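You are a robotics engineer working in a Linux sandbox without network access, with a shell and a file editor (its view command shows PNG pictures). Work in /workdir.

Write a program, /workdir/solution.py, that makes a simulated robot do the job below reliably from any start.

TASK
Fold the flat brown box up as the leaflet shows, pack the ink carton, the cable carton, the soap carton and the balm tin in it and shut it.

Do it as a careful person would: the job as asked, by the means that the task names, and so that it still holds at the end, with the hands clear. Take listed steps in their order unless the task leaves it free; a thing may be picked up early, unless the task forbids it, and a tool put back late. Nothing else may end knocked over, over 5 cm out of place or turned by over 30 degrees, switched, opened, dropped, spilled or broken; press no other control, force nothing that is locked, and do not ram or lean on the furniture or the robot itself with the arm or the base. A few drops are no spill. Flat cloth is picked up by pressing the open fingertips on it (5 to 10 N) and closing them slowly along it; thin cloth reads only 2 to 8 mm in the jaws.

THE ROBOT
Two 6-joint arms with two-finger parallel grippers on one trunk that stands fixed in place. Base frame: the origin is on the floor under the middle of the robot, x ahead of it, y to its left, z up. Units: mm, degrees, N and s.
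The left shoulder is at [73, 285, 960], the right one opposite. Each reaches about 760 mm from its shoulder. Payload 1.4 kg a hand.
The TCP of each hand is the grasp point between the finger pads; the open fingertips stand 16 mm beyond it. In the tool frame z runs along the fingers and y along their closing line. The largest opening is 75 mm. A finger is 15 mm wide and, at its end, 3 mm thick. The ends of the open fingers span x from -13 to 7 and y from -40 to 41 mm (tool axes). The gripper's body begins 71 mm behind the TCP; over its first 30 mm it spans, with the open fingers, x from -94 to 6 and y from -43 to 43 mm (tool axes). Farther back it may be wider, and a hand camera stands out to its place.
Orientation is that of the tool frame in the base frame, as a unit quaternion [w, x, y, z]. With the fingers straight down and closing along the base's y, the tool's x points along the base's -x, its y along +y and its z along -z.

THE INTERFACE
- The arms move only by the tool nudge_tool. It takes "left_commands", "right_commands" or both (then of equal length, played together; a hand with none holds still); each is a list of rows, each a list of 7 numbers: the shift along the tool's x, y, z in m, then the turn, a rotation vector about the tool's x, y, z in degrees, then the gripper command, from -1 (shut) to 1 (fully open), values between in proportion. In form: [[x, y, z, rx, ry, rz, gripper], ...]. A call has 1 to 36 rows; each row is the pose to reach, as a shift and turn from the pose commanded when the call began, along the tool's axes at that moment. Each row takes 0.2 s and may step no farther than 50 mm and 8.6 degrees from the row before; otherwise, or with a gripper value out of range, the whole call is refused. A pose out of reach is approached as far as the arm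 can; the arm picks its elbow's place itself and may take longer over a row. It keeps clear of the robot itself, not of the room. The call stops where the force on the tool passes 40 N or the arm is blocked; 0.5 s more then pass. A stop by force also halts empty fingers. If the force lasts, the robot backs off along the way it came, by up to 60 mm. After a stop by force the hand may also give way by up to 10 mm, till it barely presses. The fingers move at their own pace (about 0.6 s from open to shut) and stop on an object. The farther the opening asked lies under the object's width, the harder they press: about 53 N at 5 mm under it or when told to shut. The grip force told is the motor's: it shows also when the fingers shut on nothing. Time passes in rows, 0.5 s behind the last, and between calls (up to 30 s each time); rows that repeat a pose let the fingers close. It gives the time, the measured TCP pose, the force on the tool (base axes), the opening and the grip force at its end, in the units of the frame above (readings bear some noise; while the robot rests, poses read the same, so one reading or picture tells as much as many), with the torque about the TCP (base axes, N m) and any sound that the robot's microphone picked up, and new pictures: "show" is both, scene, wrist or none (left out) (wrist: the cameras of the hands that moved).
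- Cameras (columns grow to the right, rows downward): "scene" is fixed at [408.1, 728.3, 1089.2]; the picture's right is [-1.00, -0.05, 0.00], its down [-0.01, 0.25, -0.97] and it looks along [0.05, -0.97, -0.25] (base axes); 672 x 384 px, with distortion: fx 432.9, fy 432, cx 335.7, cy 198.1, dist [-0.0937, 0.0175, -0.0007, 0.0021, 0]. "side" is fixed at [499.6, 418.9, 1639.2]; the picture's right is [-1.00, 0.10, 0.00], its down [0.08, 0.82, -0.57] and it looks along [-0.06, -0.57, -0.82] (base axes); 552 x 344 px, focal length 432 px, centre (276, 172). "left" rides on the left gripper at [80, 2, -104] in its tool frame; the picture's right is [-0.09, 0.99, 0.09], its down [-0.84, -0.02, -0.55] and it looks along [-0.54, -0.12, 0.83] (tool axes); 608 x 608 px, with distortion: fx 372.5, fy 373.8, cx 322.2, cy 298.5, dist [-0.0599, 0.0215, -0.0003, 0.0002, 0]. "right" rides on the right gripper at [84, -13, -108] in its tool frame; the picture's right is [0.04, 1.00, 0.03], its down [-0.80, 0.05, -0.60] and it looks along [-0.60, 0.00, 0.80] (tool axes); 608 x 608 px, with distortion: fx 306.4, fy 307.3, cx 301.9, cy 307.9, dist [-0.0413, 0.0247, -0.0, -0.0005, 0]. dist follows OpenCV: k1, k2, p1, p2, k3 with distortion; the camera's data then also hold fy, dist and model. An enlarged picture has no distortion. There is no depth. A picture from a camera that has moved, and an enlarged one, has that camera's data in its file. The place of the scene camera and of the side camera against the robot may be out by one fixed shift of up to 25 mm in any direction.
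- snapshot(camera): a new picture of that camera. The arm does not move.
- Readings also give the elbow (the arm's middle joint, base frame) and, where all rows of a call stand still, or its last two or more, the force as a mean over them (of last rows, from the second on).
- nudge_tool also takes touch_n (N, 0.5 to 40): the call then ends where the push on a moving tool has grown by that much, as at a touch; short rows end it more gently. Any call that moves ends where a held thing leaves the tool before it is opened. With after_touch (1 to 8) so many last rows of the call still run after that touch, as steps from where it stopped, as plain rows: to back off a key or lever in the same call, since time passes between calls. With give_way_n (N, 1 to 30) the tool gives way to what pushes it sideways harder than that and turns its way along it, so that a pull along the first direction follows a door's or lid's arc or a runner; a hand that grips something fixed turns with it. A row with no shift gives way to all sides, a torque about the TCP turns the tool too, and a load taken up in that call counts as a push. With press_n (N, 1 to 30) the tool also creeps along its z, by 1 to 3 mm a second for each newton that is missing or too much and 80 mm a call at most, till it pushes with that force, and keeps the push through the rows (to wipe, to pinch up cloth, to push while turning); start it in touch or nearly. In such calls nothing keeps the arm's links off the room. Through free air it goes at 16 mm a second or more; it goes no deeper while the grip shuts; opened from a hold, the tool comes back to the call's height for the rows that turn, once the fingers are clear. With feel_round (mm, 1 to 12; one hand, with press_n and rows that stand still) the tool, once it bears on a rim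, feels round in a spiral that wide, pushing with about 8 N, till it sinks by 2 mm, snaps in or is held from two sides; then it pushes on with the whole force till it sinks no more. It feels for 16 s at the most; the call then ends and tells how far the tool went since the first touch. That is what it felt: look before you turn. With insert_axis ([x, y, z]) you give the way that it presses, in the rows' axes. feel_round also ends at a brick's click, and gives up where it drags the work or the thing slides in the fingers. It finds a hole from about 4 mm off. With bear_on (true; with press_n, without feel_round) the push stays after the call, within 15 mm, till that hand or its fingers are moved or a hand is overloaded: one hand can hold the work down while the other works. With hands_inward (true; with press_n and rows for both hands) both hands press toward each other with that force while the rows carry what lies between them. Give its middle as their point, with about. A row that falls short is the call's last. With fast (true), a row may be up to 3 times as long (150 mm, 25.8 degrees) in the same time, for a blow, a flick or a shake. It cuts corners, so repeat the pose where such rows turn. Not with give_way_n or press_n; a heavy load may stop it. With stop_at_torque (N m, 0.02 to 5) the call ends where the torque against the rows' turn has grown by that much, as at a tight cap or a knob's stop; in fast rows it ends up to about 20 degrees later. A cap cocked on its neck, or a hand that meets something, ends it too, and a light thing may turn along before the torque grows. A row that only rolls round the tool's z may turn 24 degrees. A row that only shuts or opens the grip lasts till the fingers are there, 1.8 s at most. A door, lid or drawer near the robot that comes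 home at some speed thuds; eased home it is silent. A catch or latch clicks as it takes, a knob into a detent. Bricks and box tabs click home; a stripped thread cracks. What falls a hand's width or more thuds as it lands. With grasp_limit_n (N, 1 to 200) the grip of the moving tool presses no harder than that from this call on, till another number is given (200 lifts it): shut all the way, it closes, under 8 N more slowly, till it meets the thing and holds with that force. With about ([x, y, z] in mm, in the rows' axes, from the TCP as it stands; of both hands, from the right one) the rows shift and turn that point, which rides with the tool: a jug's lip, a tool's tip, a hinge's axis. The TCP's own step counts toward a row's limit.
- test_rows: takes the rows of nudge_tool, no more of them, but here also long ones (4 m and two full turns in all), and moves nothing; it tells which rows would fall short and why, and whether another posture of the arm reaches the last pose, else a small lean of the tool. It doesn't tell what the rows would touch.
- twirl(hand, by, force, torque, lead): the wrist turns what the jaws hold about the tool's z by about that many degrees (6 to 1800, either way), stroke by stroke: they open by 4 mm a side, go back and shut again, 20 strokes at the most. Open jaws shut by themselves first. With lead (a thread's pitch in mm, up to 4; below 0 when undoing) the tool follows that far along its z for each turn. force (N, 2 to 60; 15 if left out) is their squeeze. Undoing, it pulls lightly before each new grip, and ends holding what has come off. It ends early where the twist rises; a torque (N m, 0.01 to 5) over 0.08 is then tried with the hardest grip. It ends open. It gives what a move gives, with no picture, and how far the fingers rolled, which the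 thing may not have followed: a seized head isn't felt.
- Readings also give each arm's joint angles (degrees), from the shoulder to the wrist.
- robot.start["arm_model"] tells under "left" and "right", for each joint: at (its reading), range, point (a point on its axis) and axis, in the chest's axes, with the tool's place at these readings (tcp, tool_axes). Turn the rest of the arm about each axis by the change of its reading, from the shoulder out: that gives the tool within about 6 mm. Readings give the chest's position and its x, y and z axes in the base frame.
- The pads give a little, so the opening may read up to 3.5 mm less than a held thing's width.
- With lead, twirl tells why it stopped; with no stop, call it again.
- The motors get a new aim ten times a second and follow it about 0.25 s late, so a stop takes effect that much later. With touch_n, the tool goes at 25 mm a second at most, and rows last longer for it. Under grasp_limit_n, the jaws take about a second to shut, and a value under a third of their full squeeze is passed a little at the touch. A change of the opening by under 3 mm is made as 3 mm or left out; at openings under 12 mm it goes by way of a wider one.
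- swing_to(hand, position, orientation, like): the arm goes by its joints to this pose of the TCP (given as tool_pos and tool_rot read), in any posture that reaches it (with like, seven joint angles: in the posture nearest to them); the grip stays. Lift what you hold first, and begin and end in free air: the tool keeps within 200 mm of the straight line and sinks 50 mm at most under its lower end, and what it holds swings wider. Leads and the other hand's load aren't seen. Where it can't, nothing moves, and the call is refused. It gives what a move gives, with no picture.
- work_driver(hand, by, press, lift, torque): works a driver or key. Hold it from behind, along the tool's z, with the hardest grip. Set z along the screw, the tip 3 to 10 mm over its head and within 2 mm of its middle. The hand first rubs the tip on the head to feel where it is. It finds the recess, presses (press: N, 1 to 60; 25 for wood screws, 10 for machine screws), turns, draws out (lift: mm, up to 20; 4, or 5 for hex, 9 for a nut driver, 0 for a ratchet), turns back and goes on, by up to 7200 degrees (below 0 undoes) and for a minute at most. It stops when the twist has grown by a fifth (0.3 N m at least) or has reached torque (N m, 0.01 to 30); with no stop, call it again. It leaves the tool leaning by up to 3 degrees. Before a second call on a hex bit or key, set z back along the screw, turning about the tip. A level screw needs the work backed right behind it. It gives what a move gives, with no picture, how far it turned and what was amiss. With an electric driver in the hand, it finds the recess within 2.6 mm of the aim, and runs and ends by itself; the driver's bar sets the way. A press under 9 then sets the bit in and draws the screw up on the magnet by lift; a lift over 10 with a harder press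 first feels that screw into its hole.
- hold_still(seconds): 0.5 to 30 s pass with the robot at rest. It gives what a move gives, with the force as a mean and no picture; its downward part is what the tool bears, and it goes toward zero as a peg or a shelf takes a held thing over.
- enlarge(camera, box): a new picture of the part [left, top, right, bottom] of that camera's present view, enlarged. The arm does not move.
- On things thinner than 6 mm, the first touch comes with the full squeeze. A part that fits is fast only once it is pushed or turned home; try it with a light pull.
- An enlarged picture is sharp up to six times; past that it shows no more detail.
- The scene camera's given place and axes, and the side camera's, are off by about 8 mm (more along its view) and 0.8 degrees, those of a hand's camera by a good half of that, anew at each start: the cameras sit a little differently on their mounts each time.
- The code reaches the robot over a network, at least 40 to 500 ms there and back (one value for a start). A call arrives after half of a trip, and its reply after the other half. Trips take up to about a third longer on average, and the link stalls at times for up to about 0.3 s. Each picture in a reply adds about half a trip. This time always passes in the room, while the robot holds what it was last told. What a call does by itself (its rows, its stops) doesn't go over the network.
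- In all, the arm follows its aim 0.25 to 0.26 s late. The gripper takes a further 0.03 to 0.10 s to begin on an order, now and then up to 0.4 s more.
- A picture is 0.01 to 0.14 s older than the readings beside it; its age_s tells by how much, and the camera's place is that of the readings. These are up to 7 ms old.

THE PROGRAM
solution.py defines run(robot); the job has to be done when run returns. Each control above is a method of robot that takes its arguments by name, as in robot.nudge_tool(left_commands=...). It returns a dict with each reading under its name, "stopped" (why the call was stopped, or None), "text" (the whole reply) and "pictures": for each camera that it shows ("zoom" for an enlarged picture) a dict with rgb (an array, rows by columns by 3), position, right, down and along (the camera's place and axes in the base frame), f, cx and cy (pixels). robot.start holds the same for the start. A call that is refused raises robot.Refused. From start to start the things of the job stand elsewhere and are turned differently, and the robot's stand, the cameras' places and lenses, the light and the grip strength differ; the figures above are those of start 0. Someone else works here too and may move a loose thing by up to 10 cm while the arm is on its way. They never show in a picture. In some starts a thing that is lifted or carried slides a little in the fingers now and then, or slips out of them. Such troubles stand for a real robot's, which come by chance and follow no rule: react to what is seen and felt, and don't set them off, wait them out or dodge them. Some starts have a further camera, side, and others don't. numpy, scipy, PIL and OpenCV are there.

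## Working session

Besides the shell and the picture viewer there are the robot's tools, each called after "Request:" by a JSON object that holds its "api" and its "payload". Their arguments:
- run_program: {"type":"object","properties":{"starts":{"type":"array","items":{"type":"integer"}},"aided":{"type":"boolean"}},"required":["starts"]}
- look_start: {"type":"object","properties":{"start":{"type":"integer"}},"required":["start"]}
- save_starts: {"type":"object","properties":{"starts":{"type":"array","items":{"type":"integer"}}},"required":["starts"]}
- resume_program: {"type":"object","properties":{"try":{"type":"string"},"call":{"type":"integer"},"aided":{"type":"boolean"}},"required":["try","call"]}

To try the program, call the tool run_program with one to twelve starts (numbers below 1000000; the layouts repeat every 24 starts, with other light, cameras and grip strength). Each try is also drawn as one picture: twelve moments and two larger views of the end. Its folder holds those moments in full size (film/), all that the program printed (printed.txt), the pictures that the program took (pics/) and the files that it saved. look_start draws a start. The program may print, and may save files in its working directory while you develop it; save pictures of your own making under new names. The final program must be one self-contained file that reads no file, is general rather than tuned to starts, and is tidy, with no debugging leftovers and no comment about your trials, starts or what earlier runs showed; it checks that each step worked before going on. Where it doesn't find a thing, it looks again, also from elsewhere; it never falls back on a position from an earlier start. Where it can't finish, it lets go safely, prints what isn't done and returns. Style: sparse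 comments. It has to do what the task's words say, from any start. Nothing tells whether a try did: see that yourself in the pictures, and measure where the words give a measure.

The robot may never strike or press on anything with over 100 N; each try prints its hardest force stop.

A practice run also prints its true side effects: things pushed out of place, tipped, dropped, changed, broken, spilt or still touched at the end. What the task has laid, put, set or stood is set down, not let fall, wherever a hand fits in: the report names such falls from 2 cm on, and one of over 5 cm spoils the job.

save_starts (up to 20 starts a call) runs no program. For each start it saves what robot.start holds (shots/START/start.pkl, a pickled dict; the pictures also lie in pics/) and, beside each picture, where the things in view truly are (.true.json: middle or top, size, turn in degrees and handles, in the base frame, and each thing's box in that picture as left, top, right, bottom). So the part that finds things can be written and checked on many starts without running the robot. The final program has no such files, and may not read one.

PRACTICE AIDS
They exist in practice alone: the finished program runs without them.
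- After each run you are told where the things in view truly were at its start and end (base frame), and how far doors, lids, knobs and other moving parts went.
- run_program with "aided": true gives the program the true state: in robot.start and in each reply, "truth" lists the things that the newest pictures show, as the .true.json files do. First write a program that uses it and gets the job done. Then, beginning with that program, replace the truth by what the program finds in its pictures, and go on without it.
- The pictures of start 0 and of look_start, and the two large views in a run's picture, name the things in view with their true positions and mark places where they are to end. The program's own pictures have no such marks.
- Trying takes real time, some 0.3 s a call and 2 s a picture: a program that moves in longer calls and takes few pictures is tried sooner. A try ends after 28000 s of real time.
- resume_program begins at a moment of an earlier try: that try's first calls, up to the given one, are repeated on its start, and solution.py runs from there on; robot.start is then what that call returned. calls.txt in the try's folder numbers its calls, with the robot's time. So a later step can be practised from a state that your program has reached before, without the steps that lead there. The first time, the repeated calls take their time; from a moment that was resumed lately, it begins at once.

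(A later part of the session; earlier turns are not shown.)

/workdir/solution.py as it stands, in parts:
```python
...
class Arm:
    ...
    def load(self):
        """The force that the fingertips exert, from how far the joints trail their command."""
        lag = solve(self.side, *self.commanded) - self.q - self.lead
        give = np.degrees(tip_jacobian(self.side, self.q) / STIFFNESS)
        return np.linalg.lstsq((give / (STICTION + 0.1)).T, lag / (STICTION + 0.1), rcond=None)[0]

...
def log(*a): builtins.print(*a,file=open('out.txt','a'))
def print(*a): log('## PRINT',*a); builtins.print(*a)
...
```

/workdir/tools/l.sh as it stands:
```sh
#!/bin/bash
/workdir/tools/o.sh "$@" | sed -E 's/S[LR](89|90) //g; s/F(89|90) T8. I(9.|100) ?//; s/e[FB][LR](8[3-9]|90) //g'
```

```bash
cd /workdir && grep -nE '^(## )?(239|24[0-9]|25[0-4]) ' runs/052_start5/out.txt | cut -c1-210 | sed -E 's/S[LR](89|90) //g; s/eFL90 eFR90 //'; grep -E '^## box' runs/052_start5/out.txt | tail -4; echo; grep -nE '^(## )?(> )?(30[5-9]|3[1-7][0-9]) ' runs/052_start5/out.txt | cut -c1-230 | sed -E 's/S[LR](89|90) //g; s/eFL90 eFR90 //; s/F90 T8. I9. //; s/^[0-9]+://'; grep -l swing_to runs/*/calls.txt | head
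```

```text
221:239 hold/hop L -60,-67,25 d -5,-4,-5 f -2,0,5 g44 | 404,-2,746,-96,0 eBL80 eBR82 F90 T80 I99
222:240 hold/grip L -59,-66,24 d -4,-3,-6 f -2,-1,6 g9 | 400,-2,746,-95,0 eBL80 eBR82 F90 T81 I99
223:241 open_lid L -60,-67,27 d -5,-4,-3 f 2,0,-1 g9 | 346,0,748,-89,1 eBL80 eBR82 F90 T81 I100
224:242 raise_lid/hop R 172,179,54 d 2,0,-3 f 0,0,0 g0 | 348,0,748,-89,1 eBL80 eBR82 F90 T81 I100
225:243 open_lid/raise_lid L -60,-76,26 d -5,-6,-4 f -1,-1,4 g9 | 341,0,760,-89,12 eBL80 eBR82 F90 T81 I100
226:244 open_lid/raise_lid R 102,188,19 d 2,1,-2 f -1,-1,0 g0 | 343,2,759,-88,11 eBL80 eBR82 F90 T81 I100
227:245 open_lid/raise_lid L -64,-68,23 d -9,-5,-7 f 0,0,-4 g9 R 102,186,17 d 2,-3,-1 f -1,0,1 g0 | 348,4,747,-88,1 eBL80 eBR82 F90 T81 I100 L8 wR6
228:246 open_lid/raise_lid R 106,125,99 d 6,-1,-7 f -2,-2,2 g0 | 345,1,750,-90,2 eBL82 eBR82 F90 T81 I99 L46 wR15
229:247 open_lid/raise_lid R 88,37,111 d 3,-4,-4 f 0,-1,0 g0 | 341,0,746,-91,0 eFL90 eBR89 F90 T81 I99 L40 wR7
230:248 open_lid/raise_lid R 170,152,86 d 0,-2,-1 f -1,1,0 g0 | 342,0,746,-91,0 eBL84 eBR84 F90 T81 I99 B38 wR7
231:## 248 628s raise_lid(right) | 342,0,746,-91,0 SR89? eBL84 eBR84 F90 T81 I99 B38 L40? wR7
232:249 open_lid/let_go L -62,-68,24 d -7,-5,-6 f -3,0,9 g39 | 337,5,746,-92,0 eBL84 eBR84 F90 T80 I98 B36 wR7
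233:250 let_go/hop L -208,-68,74 d -3,-4,-1 f 4,1,-6 g39 | 337,4,746,-92,0 eFL90 eBL84 eBR84 T80 B36 L20 wR7
234:251 look_from/rise L -208,-64,154 d -3,-1,-1 f 2,0,-3 g39 R 171,153,154 d 1,-2,-1 f -2,0,-1 g0 | 337,4,746,-92,0 eFL90 eBL84 eBR84 T80 L20 wR7
235:252 look_from/travel L -191,-47,152 d -1,-2,-3 f -2,0,3 g0 R 191,-44,155 d 1,1,0 f -7,0,-5 g0 | 337,4,746,-92,0 eBL84 eBR84 T80 I98 wR7
236:## 254 640s locate(back,lid) | 337,4,746,-92,0 eBL84 eBR84 F90? T80 I98 B36? L20? wR7
## box 397,-8,745,-97 err [ 0.4 -0.7  0.   0.2] sup 0.80 T31/56 I85/56
## box 399,-5,745,-96 err [ 0.9 -0.6  0.   0.1] sup 0.89 F101/90 T88/80 I88/99
## box 330,2,745,-92 err [-0.7  0.7  0.   0.3] sup 0.88 T88/80 I88/98 wR0/7
## box 330,1,745,-92 err [-0.8  0.4  0.   0.4] sup 0.86 T86/80 I88/98 wR0/7

305 look_from/travel L -191,-39,152 d -2,-2,-3 f 5,1,-2 g0 R 191,-23,153 d 0,0,-2 f 2,0,2 g0 | 337,3,746,-92,0 eBL84 eBR84 T80 I98 wR7
## 307 745s locate() | 337,3,746,-92,0 eBL84 eBR84 F90? T80 I98 B36? L20? wR7
308 hold/hop L -59,-66,26 d -4,-3,-4 f 0,0,2 g44 | 337,3,746,-92,0 eBL84 eBR84 B36
309 hold/grip L -59,-63,27 d -4,0,-3 f 0,0,1 g9 | 335,4,746,-91,0 eBL84 eBR84 B36
310 stand_lid/hop R 153,154,147 d 1,-2,0 f 0,0,-1 g75 | 335,4,746,-91,0 eBL84 B36 wR7
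311 close_lid/stand_lid R 120,87,131 d 1,2,-1 f 0,0,1 g9 | 335,4,746,-91,0 eFL90 eBL87 eBR87 L28 wR7
312 stand_lid/grip R 120,87,132 d 1,3,0 f 1,-1,2 g2 | 335,4,746,-91,0 eFL90 eBL87 eBR87 L28 wR9
313 close_lid/let_go L -59,-63,26 d -4,0,-4 f 0,0,2 g41 | 335,4,746,-91,0 eFL90 eBL87 eBR87 L28 wR9
314 let_go/hop L -208,-68,73 d -3,-4,-2 f 1,1,1 g41 | 334,4,746,-91,0 eBR87 B63 L28 wR9
315 take_wing/hop L -154,85,179 d -2,-3,-4 f -1,0,6 g60 | 334,4,746,-91,0 eFR90 eBL87 eBR87 B63 L28 wR9
316 close_lid/take_wing L -121,84,128 d -2,0,-4 f -1,-1,5 g9 | 333,3,746,-90,0 eFR90 eBL87 eBR87 B63 L28 wL2 wR10
317 take_wing/grip L -121,84,128 d -2,0,-4 f -1,-1,4 g2 | 333,4,746,-91,0 eFL90 eBL87 eBR87 B62 L28 wL8 wR9
318 close_lid/fold_wing L -84,59,127 d 0,-3,-5 f 0,-1,5 g2 | 328,0,746,-91,0 eFL90 eBL87 eBR87 B58 L32 wL104 wR10
319 close_lid/fold_wing L -107,62,128 d -2,-3,-4 f -1,-2,5 g2 | 329,5,746,-91,0 eFL90 eBL87 eBR87 B59 L30 wL62 wR10
320 close_lid/fold_wing L -121,36,175 d -2,-2,-3 f 0,0,2 g30 | 329,5,746,-91,0 eFL90 eBL87 eBR87 B59 L30 wL57 wR9
321 close_lid/fold_wing L -137,79,107 d -2,-4,-6 f 2,1,0 g40 | 329,5,746,-91,0 eFL90 eBL87 eBR87 B59 L30 wL57 wR9
322 close_lid/fold_wing L -73,82,107 d -4,-1,-6 f 4,1,-1 g18 R 120,86,132 d 2,1,0 f -1,0,0 g2 | 330,2,746,-92,0 eFL90 eBL87 eBR87 B59 L31 wL142 wR9
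323 close_lid/fold_wing L -73,83,107 d -4,-1,-6 f 3,1,0 g11 | 329,1,746,-91,0 eFL90 eBL87 eBR87 B59 L31 wL154 wR10
## 323 800s fold_wing(left) | 329,1,746,-91,0 eFL90 eFR90? eBL87 eBR87 F90? T81? I98? B59 L31 wL154 wR10
324 close_lid/fold_wing R 85,58,129 d 0,-4,-3 f 0,1,0 g2 | 326,5,746,-93,0 eFR90 eBL87 eBR87 B56 L33 wL156 wR104
325 close_lid/fold_wing R 107,61,130 d 2,-3,-2 f 0,0,0 g2 | 326,3,746,-92,0 eFR90 eBL87 eBR87 B57 L32 wL156 wR63
326 close_lid/fold_wing R 119,39,179 d 0,1,1 f -1,2,-6 g30 | 326,2,746,-92,0 eFL90 eBL87 eBR87 B57 L32 wL156 wR57
327 close_lid/fold_wing R 135,81,110 d 0,-2,-3 f 1,0,2 g40 | 325,2,746,-92,0 eFL90 eBL87 eBR87 B57 L31 wL156 wR57
328 close_lid/fold_wing L -73,84,108 d -4,0,-5 f 4,1,-1 g11 R 71,82,114 d 2,-1,1 f -3,0,-2 g19 | 325,15,746,-91,0 eFL90 eBL87 eBR87 B57 L30 wL166 wR124
## > 328 close_lid/fold_wing stopped in row 9 (left hand): the held thing left the tool; the commanded pose is now the measured one
329 close_lid/fold_wing L -72,84,109 d -3,0,-4 f 1,0,1 g11 R 70,83,113 d 1,0,0 f -1,0,-1 g17 | 324,16,746,-91,0 eFL90 eBL87 eBR87 B56 L31 wL167 wR128
330 close_lid/fold_wing R 70,84,113 d 1,0,0 f -1,0,-1 g12 | 325,17,746,-92,0 eFL90 eBL87 eBR87 B56 L32 wL167 wR138
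## 330 824s fold_wing(right) | 325,17,746,-92,0 eFL90 eFR90? eBL87 eBR87 F90? T81? I98? B56 L32 wL167 wR138
331 close_lid/leave_wing R 169,28,113 d -1,-2,0 f 0,1,0 g75 | 324,16,746,-91,0 eFL90 eBL87 eBR87 B57 L30 wL167 wR78
332 fold_flap/hop R 62,81,225 d 1,1,-1 f 1,0,2 g61 | 324,16,746,-91,0 eFL90 eBL87 eBR87 T81 B57 L30 wL167 wR78
333 close_lid/fold_flap R 46,87,183 d 1,1,1 f 0,-1,2 g10 | 325,16,746,-93,0 eFL90 eBL87 eBR87 T81 B58 L31 fl3 wL167 wR78
334 fold_flap/grip R 46,86,183 d 1,0,0 f 1,-1,4 g2 | 327,15,746,-92,0 eFL90 eBL87 eBR87 T81 B58 L31 fl10 wL167 wR78
335 fold_flap/twist L -72,126,95 d -3,1,-3 f 4,0,-1 g11 R 47,135,149 d 2,-2,-4 f -1,7,-1 g2 | 329,15,746,-91,0 eFL90 eBL84 eBR84 B37 L29 fl101 wL166 wR78
336 fold_flap/twist L -70,84,112 d -1,0,-1 f 0,0,0 g11 R 47,77,178 d 2,0,0 f 0,2,-2 g2 | 327,14,746,-91,0 eFL90 eBL87 eBR87 B61 L27 fl59 wL166 wR78
337 close_lid/fold_flap R 61,40,201 d 0,-2,-1 f -1,5,-3 g30 | 327,14,746,-91,0 eFL90 eBL87 eBR87 T81 B60 L27 fl55 wL166 wR78
## 337 845s fold_flap(right) | 327,14,746,-91,0 SR89? eFL90 eFR90? eBL87 eBR87 F90? T81 I98? B60 L27 fl55 wL166 wR78
338 close_lid/lower_lid R 115,6,209 d 0,-1,-1 f 1,1,3 g53 | 327,14,746,-91,0 eFL90 eBL87 eBR87 T81 B60 L27 fl55 wL166 wR78
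339 close_lid/lower_lid L -67,21,103 d 2,1,9 f 3,2,-4 g13 | 322,12,747,-90,1 eFL90 eBL89 T81 I98 B78 L51 fl55 wL172 wR76
340 close_lid/lower_lid R -5,-22,170 d -1,1,0 f 1,0,2 g53 | 323,12,746,-90,1 eFL90 eBL89 T81 I98 B79 L51 fl55 wL172 wR75
341 close_lid/lower_lid R -7,-13,121 d -3,10,1 f 0,-1,-2 g54 | 322,12,746,-90,0 eFL90 eBL89 T81 I98 B80 L50 fl88 wL172 wR74
342 close_lid/lower_lid L -141,11,84 d -1,0,0 f 8,4,-4 g58 | 322,12,746,-90,0 eBL89 B81 L49 fl90 wL103 wR74
## 342 859s lower_lid(left) | 322,12,746,-90,0 SR89? eFL90? eFR90? eBL89 eBR87? B81 L49 fl90 wL103 wR74
343 close_lid/shut L -136,98,89 d 1,-1,0 f -2,1,4 g0 R -11,-13,106 d -7,22,7 f -1,-2,-6 g53 | 321,13,746,-90,0 eFR90 eBL89 B82 L48 fl113 wL103 wR74
344 close_lid/shut L 4,75,39 d 0,0,0 f -1,0,0 g0 | 321,13,746,-90,0 eBL89 eBR89 B83 L48 fl113 wL103 wR74
345 close_lid/shut L -1,62,38 d -5,-12,-2 f 0,-1,2 g0 R -12,-9,103 d -7,20,11 f 1,0,-2 g39 | 316,14,746,-91,0 eBL89 eBR89 B84 L47 fl133 wL103 wR74
## > 345 close_lid/shut stopped in row 7 (right hand): the held thing left the tool; the commanded pose is now the measured one
346 close_lid/shut L 0,64,39 d -3,-11,-1 f 0,-1,1 g0 R -12,-10,103 d -7,20,10 f 0,1,-5 g39 | 316,14,746,-91,0 eBL89 eBR89 B84 L47 fl133 wL103 wR74
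347 shut/insist L 5,78,40 d 2,3,0 f -1,0,0 g0 R -10,-14,101 d -6,15,8 f -2,-2,-8 g40 | 316,14,746,-91,0 eBL89 eBR89 B84 L47 fl132 wL103 wR74
348 shut/insist L 6,78,40 d 2,4,1 f 0,0,0 g0 R -11,-20,99 d -6,9,6 f -1,-5,-6 g40 | 311,15,746,-91,0 eBL89 eBR89 B85 L47 fl133 wL103 wR74
349 shut/insist L 6,78,40 d 2,4,1 f -1,-1,1 g0 R -11,-25,98 d -7,5,6 f -1,-5,-8 g40 | 307,16,746,-91,0 eBL89 eBR89 B85 L46 fl134 wL103 wR74
350 shut/insist L 5,77,39 d 1,3,0 f -1,-1,0 g0 R -12,-25,98 d -7,4,6 f -2,-6,-9 g40 | 307,16,746,-91,0 eBL89 eBR89 B86 L46 fl133 wL103 wR73
351 shut/insist L 4,75,40 d 0,1,0 f 0,-1,0 g0 R -12,-29,98 d -8,1,6 f -2,-5,-11 g40 | 304,17,746,-91,0 eBL89 eBR89 B86 L45 fl134 wL103 wR73
352 close_lid/shut R -15,-27,91 d -11,7,12 f -4,-3,-16 g40 | 304,17,746,-91,0 eBL89 eBR89 B87 L45 fl133 wL103 wR73
353 close_lid/shut R -17,-24,84 d -12,13,16 f -2,-6,-10 g40 | 304,17,746,-91,0 eBL89 eBR89 B88 L44 fl129 wL103 wR73
354 close_lid/shut L 5,77,40 d 1,3,1 f 0,0,0 g0 R -17,-16,84 d -13,28,7 f -1,-4,-7 g49 | 303,17,746,-91,0 eBL89 eBR89 B88 L41 fl146 wL103 wR73
355 close_lid/shut R -19,-13,71 d -15,33,13 f -2,-4,-12 g52 | 303,17,746,-91,0 eBL89 eBR89 B85 L46 fl147 wL103 wR73
356 shut/insist R -18,-11,68 d -14,35,10 f 0,-4,-13 g51 | 303,18,746,-91,0 eBL89 eBR89 B83 L47 fl148 wL103 wR73
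357 close_lid/shut L 3,93,38 d 0,-2,-2 f -1,0,2 g0 R -18,-11,68 d -14,35,10 f -1,-4,-13 g51 | 303,18,746,-91,0 eBL89 eBR89 B83 L48 fl148 wL103 wR73
358 close_lid/shut R -13,-31,83 d -8,16,5 f -1,-2,-4 g50 | 277,9,746,-94,0 eBL90 eBR90 B90 L32 fl148 wL103 wR73
## > 358 close_lid/shut stopped in row 6 (right hand): the held thing left the tool; the commanded pose is now the measured one
359 close_lid/shut L 4,94,39 d 0,0,0 f -1,0,2 g0 R -12,-33,82 d -8,13,4 f 2,-2,1 g50 | 277,9,746,-94,0 eBL90 eBR90 B90 L32 fl148 wL103 wR73
## 359 895s shut(right) | 277,9,746,-94,0 SL89? SR89? eFL90? eFR90? eBL90 eBR90 B90 L32 fl148 wL103 wR73
360 look_from/rise L 3,93,113 d 0,-2,-42 f -22,-1,32 g0 R -4,-47,127 d 1,-1,-28 f 20,3,49 g50 | 230,10,749,-100,5 eBL87 eBR87 T81 B62 L29 fl113 wL103 wR73
## > 360 look_from/rise stopped in row 3 (right hand): the held thing left the tool; the commanded pose is now the measured one
361 look_from/rise L 4,94,155 d 0,0,0 f 0,0,0 g0 R -4,-45,155 d 1,1,0 f 0,0,0 g50 | 230,10,749,-99,5 eBL87 eBR87 T81 B61 L28 fl89 wL103 wR73
362 look_from/travel L -177,-17,155 d 12,19,0 f -71,1,57 g0 R 171,-29,148 d -20,-6,-7 f 118,17,95 g8 | 215,-28,747,-149,2 SR92 eFL90 eBL86 eBR88 B47 L13 fl89 wL103 wR73
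## > 362 look_from/travel stopped in row 19 (right hand): the held thing left the tool; the commanded pose is now the measured one
363 look_from/travel L -189,-36,154 d 0,0,-2 f 1,0,0 g0 R 191,-24,154 d 0,0,-1 f -1,0,0 g0 | 215,-28,747,-149,2 eFL90 eBL86 eBR88 T84 B47 L13 fl89 wL103 wR73
366 look_from/travel L -298,-40,205 d 0,0,0 f 0,1,2 g0 R 302,-22,206 d 1,-1,1 f 0,0,-1 g0 | 215,-28,747,-149,2 SR92 eFL90 eBL86 eBR88 B47 L13 fl89 wL103 wR73
369 look_from/travel L -281,73,185 d 1,3,0 f 0,-1,-3 g0 R 278,91,185 d 0,2,0 f 0,0,-1 g0 | 215,-28,747,-149,2 eFL90 eBL86 eBR88 B47 L13 fl89 wL103 wR73
## 371 914s end | 215,-28,747,-149,2 SR92? eFL90 eFR90? eBL86 eBR88 F90? T84? I98? B47 L13 fl89 wL103 wR73
runs/003_start2/calls.txt
runs/008_start19/calls.txt
runs/008_start7/calls.txt
runs/009_start19/calls.txt
runs/010_start19/calls.txt
runs/011_start19/calls.txt
runs/012_start19/calls.txt
runs/013_start19/calls.txt
runs/014_start19/calls.txt
runs/015_start19/calls.txt
```

```bash
cd /workdir && for r in 038 046 047; do echo == $r; grep -E 'raise_lid|stand_lid|take_wing|fold_wing|leave_wing|fold_flap|twist|lower_lid|shut|insist' runs/${r}_start19/out.txt | cut -c1-200 | sed -E 's/S[LR](89|90) //g; s/eFL90 eFR90 //; s/F(89|90) T8. I(9.|100) //' | ( [ $r = 038 ] && grep raise_lid || cat ); done
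```

```text
== 038
121 raise_lid/hop R 171,178,56 d 1,-1,-1 f -1,0,0 g0 | 339,24,744,-89,0 eBL83 eBR85 F90 T80 I100
122 raise_lid L -56,-73,29 d -1,-3,-1 f -1,0,2 g9 | 333,24,756,-89,12 eBL83 eBR85 F90 T80 I100
123 raise_lid R 101,187,21 d 1,0,0 f 0,0,0 g0 | 336,26,757,-89,12 eBL83 eBR85 F90 T80 I100
124 raise_lid L -58,-61,27 d -3,2,-3 f -2,-1,-2 g9 R 102,187,18 d 2,-2,0 f -1,-1,1 g0 | 343,26,745,-89,2 eBL83 eBR85 B12 L7 wR6
125 raise_lid R 105,122,103 d 5,-4,-4 f -3,-1,0 g0 | 343,26,746,-88,3 eBL88 eBR88 L9 wR7
126 raise_lid R 88,41,114 d 3,0,-2 f -3,-2,-3 g0 | 339,23,745,-91,2 eBL90 eBR90 L24 wR2
127 raise_lid R 171,153,86 d 1,-1,-1 f -2,0,-1 g0 | 339,23,744,-91,1 eBL86 eBR86 B44 L10
## 127 337s raise_lid(right) | 339,23,744,-91,1 eBL86 eBR86 B44 L10
== 046
151 fold_flap/hop R 62,79,222 d 2,-1,-4 f 2,-2,9 g61 | 342,19,743,-89,0 eBL88 eBR88 T81 I98 B72 L17 wL172 wR100
152 fold_flap R 47,89,184 d 2,4,1 f 0,-2,3 g9 | 341,18,743,-89,0 eBL88 eBR88 T81 I98 B72 L17 fl6 wL172 wR100
153 fold_flap/grip R 48,88,183 d 3,3,0 f 0,-1,2 g2 | 341,19,743,-90,0 eBL88 eBR88 T81 I98 B72 L17 fl11 wL172 wR100
154 fold_flap/twist L -69,125,97 d 0,-1,-1 f 2,0,-1 g5 R 49,138,156 d 4,1,4 f -1,0,-1 g2 | 341,21,743,-90,0 eBL86 eBR86 T81 B47 L21 fl100 wL172 wR100
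155 fold_flap/twist L -71,84,111 d -2,-3,-2 f 0,1,0 g5 R 48,79,180 d 3,2,3 f -1,2,-2 g2 | 340,20,743,-90,0 eBL88 eBR88 T81 B72 L17 fl58 wL172 wR100
156 fold_flap R 62,41,202 d 2,0,0 f 0,-1,0 g30 | 342,18,743,-89,0 eBL88 eBR88 T81 B72 L17 fl55 wL172 wR100
## 156 422s fold_flap(right) | 342,18,743,-89,0 eBL88 eBR88 T81 I98? B72 L17 fl55 wL172 wR100
157 lower_lid R -3,-23,180 d 2,0,0 f 0,0,0 g52 | 343,17,743,-89,0 eBL88 B72 L17 fl55 wL172 wR100
158 lower_lid L -72,23,93 d -3,2,-2 f -2,-2,2 g5 | 346,17,747,-84,2 eBL89 B85 L52 fl-51 wL172 wR100
159 lower_lid R -1,-40,128 d 3,-17,8 f -3,1,-11 g54 | 349,24,742,-84,0 eBL89 B81 L60 fl-91 wL172 wR99
160 lower_lid L -140,12,83 d 0,1,-1 f 1,1,0 g58 | 361,22,742,-44,0 eBL87 B54 L31 fl-40 wL103
## 160 434s lower_lid(left) | 361,22,742,-44,0 eBL87 eBR88? B54 L31 fl-40 wL103 wR99?
162 shut L -136,99,90 d 0,-1,0 f -1,0,1 g0 R 1,-36,90 d 5,2,-2 f -1,0,-2 g52 | 380,1,743,-58,0 eBL86 B45 L27 fl-40 wL103
163 shut L 4,75,39 d 1,1,0 f -2,0,3 g0 | 364,-73,742,-78,0 eBL96 eBR85 B36 L24 fl-40 wL111
164 shut L -5,34,40 d -8,-40,0 f -2,0,4 g0 R 3,-5,94 d 7,27,6 f -1,1,-2 g42 | 340,-81,743,-70,1 eBL93 eBR85 B30 L21 fl-40 wL109
165 shut/insist L 17,163,59 d 13,88,19 f -2,0,2 g0 R 24,-98,67 d 28,-66,-20 f 0,-1,-2 g42 | 385,-48,742,-98,0 eBL84 eBR85 B31 L21 fl-40 wL102
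166 shut R 22,-102,46 d 26,-67,-29 f 1,0,3 g42 | 385,-48,743,-98,0 eBL84 eBR85 B31 L21 fl-40 wL102
167 shut R 14,-96,33 d 19,-59,-31 f 0,0,0 g42 | 386,-48,743,-98,0 eBL84 eBR85 B31 L21 fl-40 wL102
168 shut L 2,69,39 d -2,-5,0 f -2,-1,4 g0 R 4,-46,73 d 8,-2,-4 f -1,0,-2 g51 | 349,-56,742,-84,0 eBL95 eBR85 B34 L22 fl-39 wL102
169 shut R 9,-51,59 d 13,-5,-7 f 1,0,2 g51 | 349,-56,742,-84,0 eBL95 eBR85 B34 L22 fl-39 wL102
170 shut R 18,-54,44 d 23,-8,-12 f 1,0,1 g51 | 349,-56,743,-84,0 eBL95 eBR85 B34 L22 wL102
## 170 460s shut(right) | 349,-56,743,-84,0 eBL95 eBR85 B34 L22 fl-39? wL102 wR99?
== 047
157 lower_lid R 118,6,209 d 2,0,-1 f 0,0,1 g52 | 343,17,743,-89,0 eBL88 eBR88 B72 L17 fl55 wL172 wR100
158 lower_lid L -69,17,93 d 0,-4,-3 f -1,0,0 g5 | 337,16,746,-90,2 eBL90 eBR90 B90 L47 fl55 wL172 wR100
159 lower_lid R -3,-22,172 d 1,1,1 f -2,-1,-4 g52 | 338,17,746,-90,2 eBL90 eBR90 B90 L47 fl55 wL172 wR100
160 lower_lid R -1,-22,121 d 3,1,1 f -1,-1,-4 g52 | 340,21,742,-90,0 eBL90 B90 L48 fl58 wL172 wR99
161 lower_lid L -140,12,83 d 0,2,0 f -3,-2,2 g57 | 340,22,742,-90,0 eBL90 B90 L50 fl58 wL103 wR99
## 161 436s lower_lid(left) | 340,22,742,-90,0 eBL90 eBR90? B90 L50 fl58 wL103 wR99
163 shut L -137,99,90 d 0,-1,0 f -1,0,2 g0 R 1,-38,89 d 5,0,-3 f 0,1,-1 g52 | 340,21,742,-90,0 eBL90 B90 L67 fl58 wL103 wR99
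164 shut L 4,74,40 d 0,0,1 f -2,0,2 g0 | 340,21,742,-90,0 eBL90 eBR90 B90 L67 fl59 wL103 wR99
165 shut L 0,62,38 d -4,-12,-1 f -1,-5,3 g0 R 6,-26,84 d 11,6,-3 f -1,6,-2 g40 | 330,21,742,-87,0 eBL89 eBR89 B86 L73 fl118 wL103 wR99
166 shut/insist L 4,74,40 d 1,0,1 f -1,-1,1 g0 R 7,-31,83 d 11,2,-5 f 1,0,1 g40 | 339,19,743,-88,1 eBL89 eBR89 B87 L74 fl92 wL103 wR99
167 shut/insist L 4,74,40 d 1,0,0 f -2,0,3 g0 R 7,-31,83 d 11,1,-5 f 1,-1,1 g40 | 339,19,743,-88,1 eBL89 eBR89 B87 L74 fl90 wL103 wR99
168 shut R 6,-33,72 d 11,3,-3 f 0,-1,-1 g41 | 339,19,743,-88,0 eBL89 eBR89 F89 T92 I88 B86 L79 fl94 wL103 wR99
169 shut R 5,-36,63 d 10,2,-1 f -3,3,-5 g40 | 339,19,742,-88,0 eBL89 eBR89 F89 T92 I88 B87 L83 fl97 wL103 wR99
170 shut L 1,68,39 d -3,-6,-1 f 0,-1,2 g0 R -1,-42,74 d 4,2,-2 f 0,-1,-1 g50 | 329,21,742,-88,0 eBL89 eBR89 F89 T92 I88 B86 L82 fl93 wL103 wR99
171 shut R 4,-47,61 d 9,-1,-5 f 1,0,0 g50 | 325,17,742,-88,0 eBL89 eBR89 F89 T92 I88 B87 L91 fl89 wL103 wR99
172 shut R 7,-48,52 d 11,-2,-5 f 0,0,-8 g49 | 325,16,742,-88,0 eBL90 eBR90 F89 T92 I88 B88 L95 fl84 wL103 wR99
## 172 462s shut(right) | 325,16,742,-88,0 SL89? eBL90 eBR90 F89 T92 I88 B88 L95 fl84 wL103 wR99
```

```bash
cd /workdir
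grep -n -B2 -A6 swing_to src/base0.py src/kin0.py | head -50; grep -n -A8 '^GOODS' src/c_table.py; cat tools/dry.py; cat /tmp/t.py; cat tools/ed.py; grep -h swing_to runs/015_start19/calls.txt | head -3
```

```text
src/base0.py-28-    def R(s,h): return quat_R(s.last[h+'_tool_rot'])
src/base0.py-29-    def swing(s,h,p,R):
src/base0.py:30:        r=s.r.swing_to(hand=h,position=[float(x) for x in p],orientation=R_quat(R)); s.cmd[h]=(np.array(p,float),R); s.note(r,'swing'); return r
src/base0.py-31-    def go(s,left=None,right=None,step=30,ang=8,tag='',**kw):
src/base0.py-32-        paths={h:w for h,w in(('left',left),('right',right)) if w}
src/base0.py-33-        n=max(len(w) for w in paths.values()); rows={h:[] for h in paths}
src/base0.py-34-        cur={h:(*s.cmd[h],s.grip[h]) for h in paths}
src/base0.py-35-        for i in range(n):
src/base0.py-36-            nx={}
3:GOODS = {"ink carton": (48, 70), "cable carton": (42, 88.5), "soap carton": (46, 66), "balm tin": (51, 51)}
4-WHITE = "cable carton"
5-GOOD_HEIGHT = 18
6-CELL = 2
7-
8-
9-def disc(diameter):
10-    return cv2.getStructuringElement(cv2.MORPH_ELLIPSE, (int(diameter / CELL) | 1,) * 2)
11-
"""offline dry run: j,b,l,r=dry(cx,cy); call steps; prints per call min joint margin, arm-arm clearance, near panels"""
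import sys; sys.path.insert(0,'/workdir/tools')
from k import *
from scipy.optimize import nnls
PN=['fA','fB','body','motor','cam','upper','fore','wrist','j5']
def dist(A,B):
    c=A.mean(0); d=norm(c-B.mean(0))-norm(A-c,axis=1).max()-norm(B-B.mean(0),axis=1).max()
    if d>60: return d
    M=np.vstack([np.c_[(A-c).T,-(B-c).T],np.r_[np.ones(len(A)),np.zeros(len(B))]*1e4,np.r_[np.zeros(len(A)),np.ones(len(B))]*1e4])
    try: return nnls(M,vec(0,0,0,1e4,1e4),maxiter=500)[1]
    except Exception: return 0
def parts(arm,pose):
    q,g,sl=arm.q,arm.gap,arm.slack; arm.q,arm.gap,arm.slack=arm.joints(pose),pose.gap,0*sl; P=arm_parts(arm); arm.q,arm.gap,arm.slack=q,g,sl; return P
def clear(j,poses):
    P=[parts(a,p) for a,p in zip(j.body.arms,poses)]
    d=min((dist(A,B),PN[i]+'-'+PN[k]) for i,A in enumerate(P[0]) for k,B in enumerate(P[1])); near={}
    for a,Q in zip('LR',P):
        for n,O in zip(NAMES,j.box.outlines()):
            if n=='base': continue
            for i in (0,1,2,3,4,7,8):
                e=dist(Q[i],O)
                if e<8: near[a+PN[i][0]+':'+MINE[n]]=min(e,near.get(a+PN[i][0]+':'+MINE[n],99))
        h=min(q[:,2].min() for q in Q[2:])-j.box.p[2]
        if h<28: near[a+':table']=h
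    return d,near
class Fake:
    Refused=Exception
    def __init__(s,j): s.j=j; s.seen={}; s.n=0; s.t=0; s.quiet=False; s.worst=[99,999]
    def nudge_tool(s,**k):
        b=s.j.body; n=len(next(iter(s.seen.values()))); s.n+=1; s.t+=n*.2+.8; D=(999,''); N={}; M={}
        for i in range(n):
            ps=[s.seen[a][i] if a in s.seen else a.goal for a in b.arms]
            if i%2==0 or i==n-1:
                d,near=clear(s.j,ps); D=min(D,d)
                for key,v in near.items(): N[key]=min(v,N.get(key,99))
            for a in s.seen:
                m=a.margin(s.seen[a][i]); q=a.joints(s.seen[a][i]); w=np.minimum(q-LOW,HIGH-q); w[2]=(q[2]-22)/2
                M[a.name[0]]=min(M.get(a.name[0],(999,)),(round(m),'J%d'%(w.argmin()+1) if w.min()<m+.01 else 'plat'))
        tag='/'.join([f.name for f in traceback.extract_stack() if f.name not in('<module>','move','play','nudge_tool')][-2:])
        s.worst=[min(s.worst[0],*[m[0] for m in M.values()]),min(s.worst[1],round(D[0]))]
        if not s.quiet: print(s.n,tag,*[f'{a}:{m[0]}{m[1]}' for a,m in M.items()],f'gap {D[0]:.0f} {D[1]}'*(D[0]<45).__index__() if 0 else (f'gap {D[0]:.0f} {D[1]}' if D[0]<45 else ''),' '.join(f'{a}={v:.0f}' for a,v in N.items()))
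        s.seen={}; out=dict(stopped=None,text='click',t=s.t)
        for a in b.arms:
            q=a.joints(a.goal); p,R=links(a.side,q)[5]; x,y,z,w=Rotation.from_matrix(R).as_quat()
            out.update({a.name+'_tool_pos':p,a.name+'_tool_rot':[w,x,y,z],a.name+'_joint angles':np.insert(q,2,0),a.name+'_finger_gap':max(a.goal.gap,2.5),a.name+'_wrist_force':[0,0,0]})
        return out
_rows=Arm.rows
def dry(cx,cy=0,yaw=-90,z=741,**angles):
    j,b,l,r=mk(cx,cy,yaw,z); F=b.robot=Fake(j)
    def rows(a,poses): F.seen[a]=poses; return _rows(a,poses)
    Arm.rows=rows
    for n,v in MINE.items():
        for k,x in angles.items():
            if v==k or (k in('S','e','w') and v[0]==k): j.box[n]=x
    j.touch=lambda arm,pose:(b.move({arm:pose},30),0)[1]
    for a in b.arms: a.goal=j.aside(a); a.q=a.joints(a.goal); a.commanded=links(a.side,a.q)[5]
    return j,b,l,r
def record(j,arm,fn):
    """poses of arm during fn"""
    F=j.body.robot; out=[]; nt=F.nudge_tool; q=F.quiet; F.quiet=True
    def f(**k): out.extend(F.seen.get(arm,[])); return nt(**k)
    F.nudge_tool=f; fn(); del F.nudge_tool; F.quiet=q
    keep=[out[0]]
    for p in out:
        if norm(p.p-keep[-1].p)>15 or norm(turn_vector(p.R.T@keep[-1].R))>12: keep.append(p)
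    return keep
import sys; sys.path.insert(0,'/workdir/tools')
from plan import *
cx,cy=map(float,sys.argv[1:3])
j,b,l,r=load(2); j.box=Box((cx,cy,735,0,0,-90)); b.robot.quiet=False; b.look=lambda *a:[]
j.locate=lambda *a:j.look_from([OVERVIEW],np.clip(j.box.p - (400, 0, 0), (-30, -60, 0), (40, 60, 0)))
j.pinch=lambda a,f,*k:b.grip(a,f)
j.make_tray(); 
if len(sys.argv)>3: j.open_lid(); j.close_lid()
print(b.robot.t)
def sub(f,*pairs):
    f='/workdir/src/'+f+'.py'; s=open(f).read()
    for a,b in zip(pairs[::2],pairs[1::2]):
        if isinstance(a,tuple):
            i=s.index(a[0]); k=s.index(a[1],i) if a[1] else len(s); s=s[:i]+b+s[k:]
        else:
            assert s.count(a)==1,(f,a,s.count(a)); s=s.replace(a,b)
    open(f,'w').write(s)
1 1.0 s swing_to
2 2.4 s swing_to
```

```bash
cd /workdir && python - <<'E'
import sys; sys.path.insert(0,'tools')
import pickle
f=open('runs/047_start19/log.pkl','rb'); L=[]
while True:
    try: L.append(pickle.load(f))
    except EOFError: break
for t in L[-1]['truth']:
    if any(k in t['name'] for k in ('wing','lid','ink')) or t['name']=='flat brown box': print(t)
E
tail -8 runs/047_start19/out.txt | cut -c1-220; ls runs/047_start19/pics runs/047_start19/film; cat tools/k.py | head -30; grep -n "def fold_wing" -A22 runs/041_start19/solution.py | cut -c1-200
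```

```text
{'name': 'flat brown box', 'centre': [326.0, 20.0, 743.0], 'size': [193.0, 133.0, 3.0], 'yaw': -88.0, 'tilt': 0, 'foot_top_z': [741.0, 744.0]}
{'name': 'ink carton', 'centre': [458.0, 304.0, 750.0], 'size': [48.0, 70.0, 18.0], 'yaw': -101.0, 'tilt': 0, 'foot_top_z': [741.0, 759.0]}
{'name': 'flat brown box right lid wing', 'centre': [334.0, -69.0, 771.0], 'handles': [[323.0, -67.0, 755.0]], 'moves': 'turns', 'axis': [1.0, 0.03, 0.05], 'pivot': [336.0, -72.0, 789.0], 'now': 99.3, 'shut_open': [90.0, 0.0]}
{'name': 'flat brown box left lid wing', 'centre': [328.0, 108.0, 771.0], 'handles': [[317.0, 104.0, 755.0]], 'moves': 'turns', 'axis': [-1.0, -0.03, -0.05], 'pivot': [330.0, 112.0, 789.0], 'now': 102.9, 'shut_open': [90.0, 0.0]}
{'name': 'flat brown box lid', 'centre': [333.0, 20.0, 789.0], 'moves': 'turns', 'axis': [0.03, -1.0, 0.0], 'pivot': [394.0, 22.0, 792.0], 'now': 95.4, 'shut_open': [90.0, 0.0]}
{'name': 'flat brown box lid flap', 'centre': [271.0, 18.0, 765.0], 'handles': [[270.0, 18.0, 752.0]], 'moves': 'turns', 'axis': [0.03, -1.0, 0.0], 'pivot': [272.0, 18.0, 786.0], 'now': 84.3, 'shut_open': [90.0, 0.0]}
171 shut R 4,-47,61 d 9,-1,-5 f 1,0,0 g50 | 325,17,742,-88,0 SR89 eBL89 eBR89 F89 T92 I88 B87 L91 fl89 wL103 wR99
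172 shut R 7,-48,52 d 11,-2,-5 f 0,0,-8 g49 | 325,16,742,-88,0 SR90 eBL90 eBR90 F89 T92 I88 B88 L95 fl84 wL103 wR99
## 172 462s shut(right) | 325,16,742,-88,0 SL89? SR90 eBL90 eBR90 F89 T92 I88 B88 L95 fl84 wL103 wR99
174  L 4,87,39 d 1,-3,0 f -2,1,4 g0 R 0,-46,55 d 4,0,-2 f -1,0,-1 g50 | 326,20,742,-88,0 SR90 eBL90 eBR90 F89 T92 I88 B88 L95 fl84 wL103 wR99
175  R -3,-45,61 d 2,1,0 f 0,0,1 g50 | 326,20,743,-88,0 SR90 eBL90 eBR90 F89 T92 I88 B88 L95 fl84 wL103 wR99
176  R -3,-45,72 d 1,1,0 f 0,0,0 g50 | 326,20,743,-88,0 SR90 eBL90 eBR90 F89 T92 I88 B88 L95 fl84 wL103 wR99
177 hop L -189,0,89 d 1,0,-1 f 0,0,1 g0 R 190,-1,88 d 0,-1,-2 f 0,0,0 g0 | 326,20,743,-88,0 SL90 SR90 eBL90 eBR90 T92 I88 B88 L95 fl84 wL103 wR99
## 180 493s end | 326,20,743,-88,0 SL90 SR90 eFR90 eBL90 eBR90 F89? T92 I88? B88 L95 fl84 wL103 wR99
runs/047_start19/film:
00_402s.png
01_426s.png
02_426s.png
03_436s.png
04_462s.png
05_462s.png
06_462s.png
07_462s.png
08_493s.png
09_493s.png
10_493s.png
11_494s.png

runs/047_start19/pics:
211_scene.json
211_scene.png
223_scene.json
223_scene.png
230_scene.json
230_scene.png
231_right.json
231_right.png
import sys; sys.path.insert(0,'tools')
from rp import *
def mk(cx,cy,yaw,z=741):
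    R=Replay.__new__(Replay); R.start=pickle.load(open('shots/19/start.pkl','rb')); b=Body(R); j=Job(b); j.box=Box((cx,cy,z,0,0,yaw)); return j,b,b.left,b.right
def survey(run):
    """job after the survey (state 24), its views, truth moved into the program's frame"""
    L=entries(run); st=pickle.load(open(rundir(run)+'/st_24.pkl','rb')); R=Replay(run); b=Body(R); j=Job(b); V=[]
    for a,d in zip(b.arms,st['arms']): vars(a).update(thaw(d,b))
    vars(j).update(thaw(st['job'],b)); T={}
    for e in L:
        if e['n']>24: break
        T.update(truth(e))
        if 'state' in e:
            for a,d in zip(b.arms,e['state']['arms']): vars(a).update({k:d[k] for k in('q','slack','reading','gap')})
            V+=[View(rgb(e)['pictures'][a.name],a,b.other(a)) for a in b.arms if a.name in e['pictures']]
    t=T['flat brown box']; c=vec(*t['centre'][:2],t['foot_top_z'][0]); dy=j.box.state[5]-t['yaw']
    for k,t in T.items():
        if 'centre' in t: t['p']=j.box.p+turn(Z*dy)@(t['centre']-c); t['a']=t.get('yaw',0)+dy
    return j,V,T
1034:    def fold_wing(self, arm):
1035-        """Turns the gripped wing in, then slides the jaws over wing and lid and presses them together."""
1036-        s, holder = arm.side, self.other(arm)
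1037-
1038-        def astride(x, y, gap, force):
1039-            return self.box.at((x * s, y, 116), hand(s, 90, 60), gap, -X * force * s)
1040-
1041-        self.move({arm: [self.on_wing(arm, a) for a in np.linspace(10, 106, 12)]}, rest=12)
1042-        self.move({arm: [self.on_wing(arm, a) for a in np.linspace(106, 62, 5)]})
1043-        self.move({arm: [self.on_wing(arm, 62, 30), self.on_wing(arm, 62, 30, 55)]}, 80)
1044-        self.move({arm: [self.on_wing(arm, 25, 40, 75), astride(160, 83, 40, 0).but(25 * Z), astride(135, 83, 40, 0)]})
1045-        path = [astride(105, 83, 40, 0), astride(85, 83, 40, 5), astride(62, 80, 36, 3), astride(62, 84, 12, 0)]
1046-        self.move({arm: path, holder: [holder.goal.but(push=-pose.push) for pose in path]}, 50)
1047-        self.body.grip(arm, 50)
1048-        self.move({arm: astride(62, 86.5, 0, 0)}, rest=12)
1049-        self.box["wing", s] = 98
1050-
1051-    def leave_wing(self, arm):
1052-        s = arm.side
1053-        self.move({arm: [self.box.at((x * s, y, 116), hand(s, 90, 60), 75) for x, y in ((62, 75), (90, 70), (150, 90))]}, 80, grasp_limit_n=200)
1054-
1055-    def on_flap(self, arm, lid, pitch, gap=0.0, back=14):
1056-        crease = vec(50 * arm.side, 66.7 + 171 * cos(lid), 1.5 + 171 * sin(lid))
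```

```bash
cd /workdir && grep -vE '^## [0-9]' runs/041_start19/out.txt | cut -c1-200 | sed -E 's/S[LR](89|90) //g; s/eF[LR]90 //g; s/F(89|90) T8. I(9.|100) //' | head -40
```

```text
128 stand_lid/hop R 154,154,150 d 2,0,-1 f -1,0,-2 g74 | 339,23,743,-91,1 eBL86 B44 L10
129 stand_lid R 119,87,133 d 0,2,1 f 1,-1,2 g9 | 338,24,743,-91,0 eBL88 eBR88 L14 wR2
130 stand_lid/grip R 118,85,133 d 0,0,1 f 1,0,1 g2 | 338,24,743,-91,0 eBL88 eBR88 L19 wR8
131 let_go L -53,-67,26 d -3,-4,-4 f -4,1,9 g39 | 338,25,743,-91,0 eBL88 eBR88 L19 wR8
132 let_go/hop L -205,-64,74 d 0,-1,-1 f -2,0,3 g39 | 339,25,743,-91,0 eBL88 eBR88 T82 B70 L19 wR8
133 take_wing/hop L -151,87,182 d 1,-1,0 f -1,0,3 g60 | 340,25,743,-91,0 eBL88 eBR88 T82 B70 L19 wR8
134 take_wing L -119,85,132 d 0,1,0 f 0,0,0 g10 | 339,25,743,-91,0 eBL88 eBR88 T82 B71 L18 wR8
135 take_wing/grip L -118,85,132 d 0,1,0 f -1,0,1 g2 | 341,26,743,-92,0 eBL88 eBR88 T82 B71 L18 wL8 wR8
136 fold_wing L -85,62,131 d 0,0,-1 f 0,0,1 g2 | 338,21,743,-90,0 eBL88 eBR88 T82 B69 L21 fl-2 wL104 wR9
137 fold_wing L -104,65,132 d 1,1,0 f -1,-2,4 g2 | 341,24,743,-91,0 eBL88 eBR88 T82 B70 L20 wL62 wR9
138 fold_wing L -117,36,178 d 2,-1,0 f -1,-1,3 g30 | 341,24,743,-91,0 eBL88 eBR88 T82 B71 L19 wL57 wR8
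139 fold_wing L -134,81,114 d 1,-2,-2 f -2,0,2 g40 | 341,24,743,-91,0 eBL88 eBR88 T82 B71 L19 wL57 wR8
140 fold_wing L -63,85,115 d -1,1,-1 f 1,0,-1 g12 R 119,85,132 d 0,0,0 f 1,-1,2 g2 | 342,24,743,-91,0 eBL88 eBR88 T82 B71 L19 wL164 wR8
141 fold_wing/grip L -64,85,115 d -2,1,-1 f 1,0,0 g6 | 342,23,743,-91,0 eBL88 eBR88 T82 B71 L19 wL172 wR9
142 fold_wing L -63,86,115 d -1,-1,-1 f 0,0,0 g6 | 342,23,743,-91,0 eBL88 eBR88 T82 B71 L19 wL172 wR9
143 fold_wing R 84,63,133 d -1,1,1 f 0,0,0 g2 | 342,22,742,-90,0 eBL88 eBR88 T82 B71 L19 wL172 wR106
144 fold_wing R 105,65,133 d 0,1,1 f 0,0,0 g2 | 341,20,743,-90,0 eBL88 eBR88 T82 B70 L20 wL172 wR64
145 fold_wing R 118,38,179 d -1,0,1 f 0,1,-2 g30 | 341,19,743,-90,0 eBL88 eBR88 T82 B70 L20 wL172 wR58
146 fold_wing R 136,83,114 d 1,0,-2 f 0,0,1 g40 | 340,19,743,-89,0 eBL88 eBR88 T82 B70 L19 wL172 wR58
147 fold_wing L -62,85,115 d 0,-2,-1 f 0,1,0 g6 R 65,86,116 d 3,2,0 f -4,0,-3 g11 | 340,20,742,-89,0 eBL88 eBR88 T82 B70 L18 wL172 wR165
148 fold_wing/grip R 65,86,116 d 3,2,0 f -5,0,-4 g6 | 339,21,742,-90,0 eBL88 eBR88 T82 B70 L19 wL172 wR172
149 fold_wing R 65,86,116 d 3,0,0 f -3,0,-3 g6 | 340,21,742,-90,0 eBL88 eBR88 T82 B70 L19 wL172 wR172
150 leave_wing R 151,89,115 d 1,-1,-1 f -4,0,-3 g75 | 340,20,742,-89,0 eBL88 eBR88 T82 B70 L19 wL172 wR100
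151 take_flap/hop R 66,78,228 d 1,-1,0 f 0,0,2 g62 | 340,20,742,-89,0 eBL88 eBR88 T82 I98 B70 L19 wL172 wR100
152 take_flap R 56,89,186 d 2,3,1 f 0,-1,2 g9 | 339,20,743,-90,0 eBL88 eBR88 T82 I98 B70 L19 fl4 wL172 wR100
153 take_flap/grip R 56,87,185 d 3,2,0 f 0,-2,4 g2 | 340,20,742,-90,0 eBL88 eBR88 T82 I98 B71 L19 fl10 wL172 wR100
154 leave_wing L -149,88,116 d 1,-2,0 f 0,1,1 g75 | 343,21,743,-91,1 eBL88 eBR88 T82 B72 L18 fl10 wL104 wR100
## box 339,24,741,-91 err [-4.  2.  0.  0.] sup 0.00 eBL83 eBR85 B44 L10 wL98 wR98
156 hold/hop L -57,-63,29 d -2,0,-1 f 2,0,-3 g46 | 343,21,743,-91,0 eBL88 B72 L18 fl10 wL104 wR100
157 hold/grip L -56,-62,28 d -1,1,-2 f -1,0,1 g9 | 338,21,743,-91,0 eBL88 B71 L18 fl11 wL104 wR100
158 fold_flap R 59,178,123 d 6,2,0 f -1,-3,0 g2 | 338,22,743,-91,0 eBL84 eBR85 B33 L14 fl121 wR100
159 fold_flap R 57,25,174 d 4,1,1 f -1,0,0 g2 | 340,24,743,-91,0 eBL89 B86 L21 fl59 wL104 wR100
160 fold_flap R 68,134,193 d 0,-2,0 f 0,-1,2 g44 | 342,23,743,-91,1 eBL86 B44 L10 fl68 wR100
161 let_go L -57,-60,28 d -2,3,-2 f -1,-1,2 g41 | 341,23,742,-91,0 eBL86 B42 L10 fl68 wR100
162 let_go/hop L -205,-65,73 d 0,-2,-2 f 0,0,1 g41 | 341,23,742,-91,0 eBL86 eBR86 T82 B42 L10 fl68 wL104 wR100
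165 shut/hop L -19,-69,55 d -2,-2,-3 f 0,1,-2 g17 | 341,23,742,-91,0 eBL86 B42 L10 fl68 wR100
166 shut L -16,-56,49 d 1,7,6 f 0,-2,-3 g17 | 352,18,742,-92,0 eBL86 B42 L10 fl68 wR100
167 shut/hop R 19,213,118 d 1,16,5 f -3,-2,-5 g0 | 352,18,742,-92,0 eBL84 F91 T89 I90 L13 fl69 wL103 wR100
168 shut R 23,34,143 d 5,-3,-4 f 0,-1,0 g0 | 341,21,743,-91,0 eBR90 B90 L25 fl68 wL103 wR100
169 shut R 24,0,128 d 7,-8,-3 f 1,-1,2 g0 | 341,21,743,-91,0 B90 L44 fl68 wL103 wR100
```

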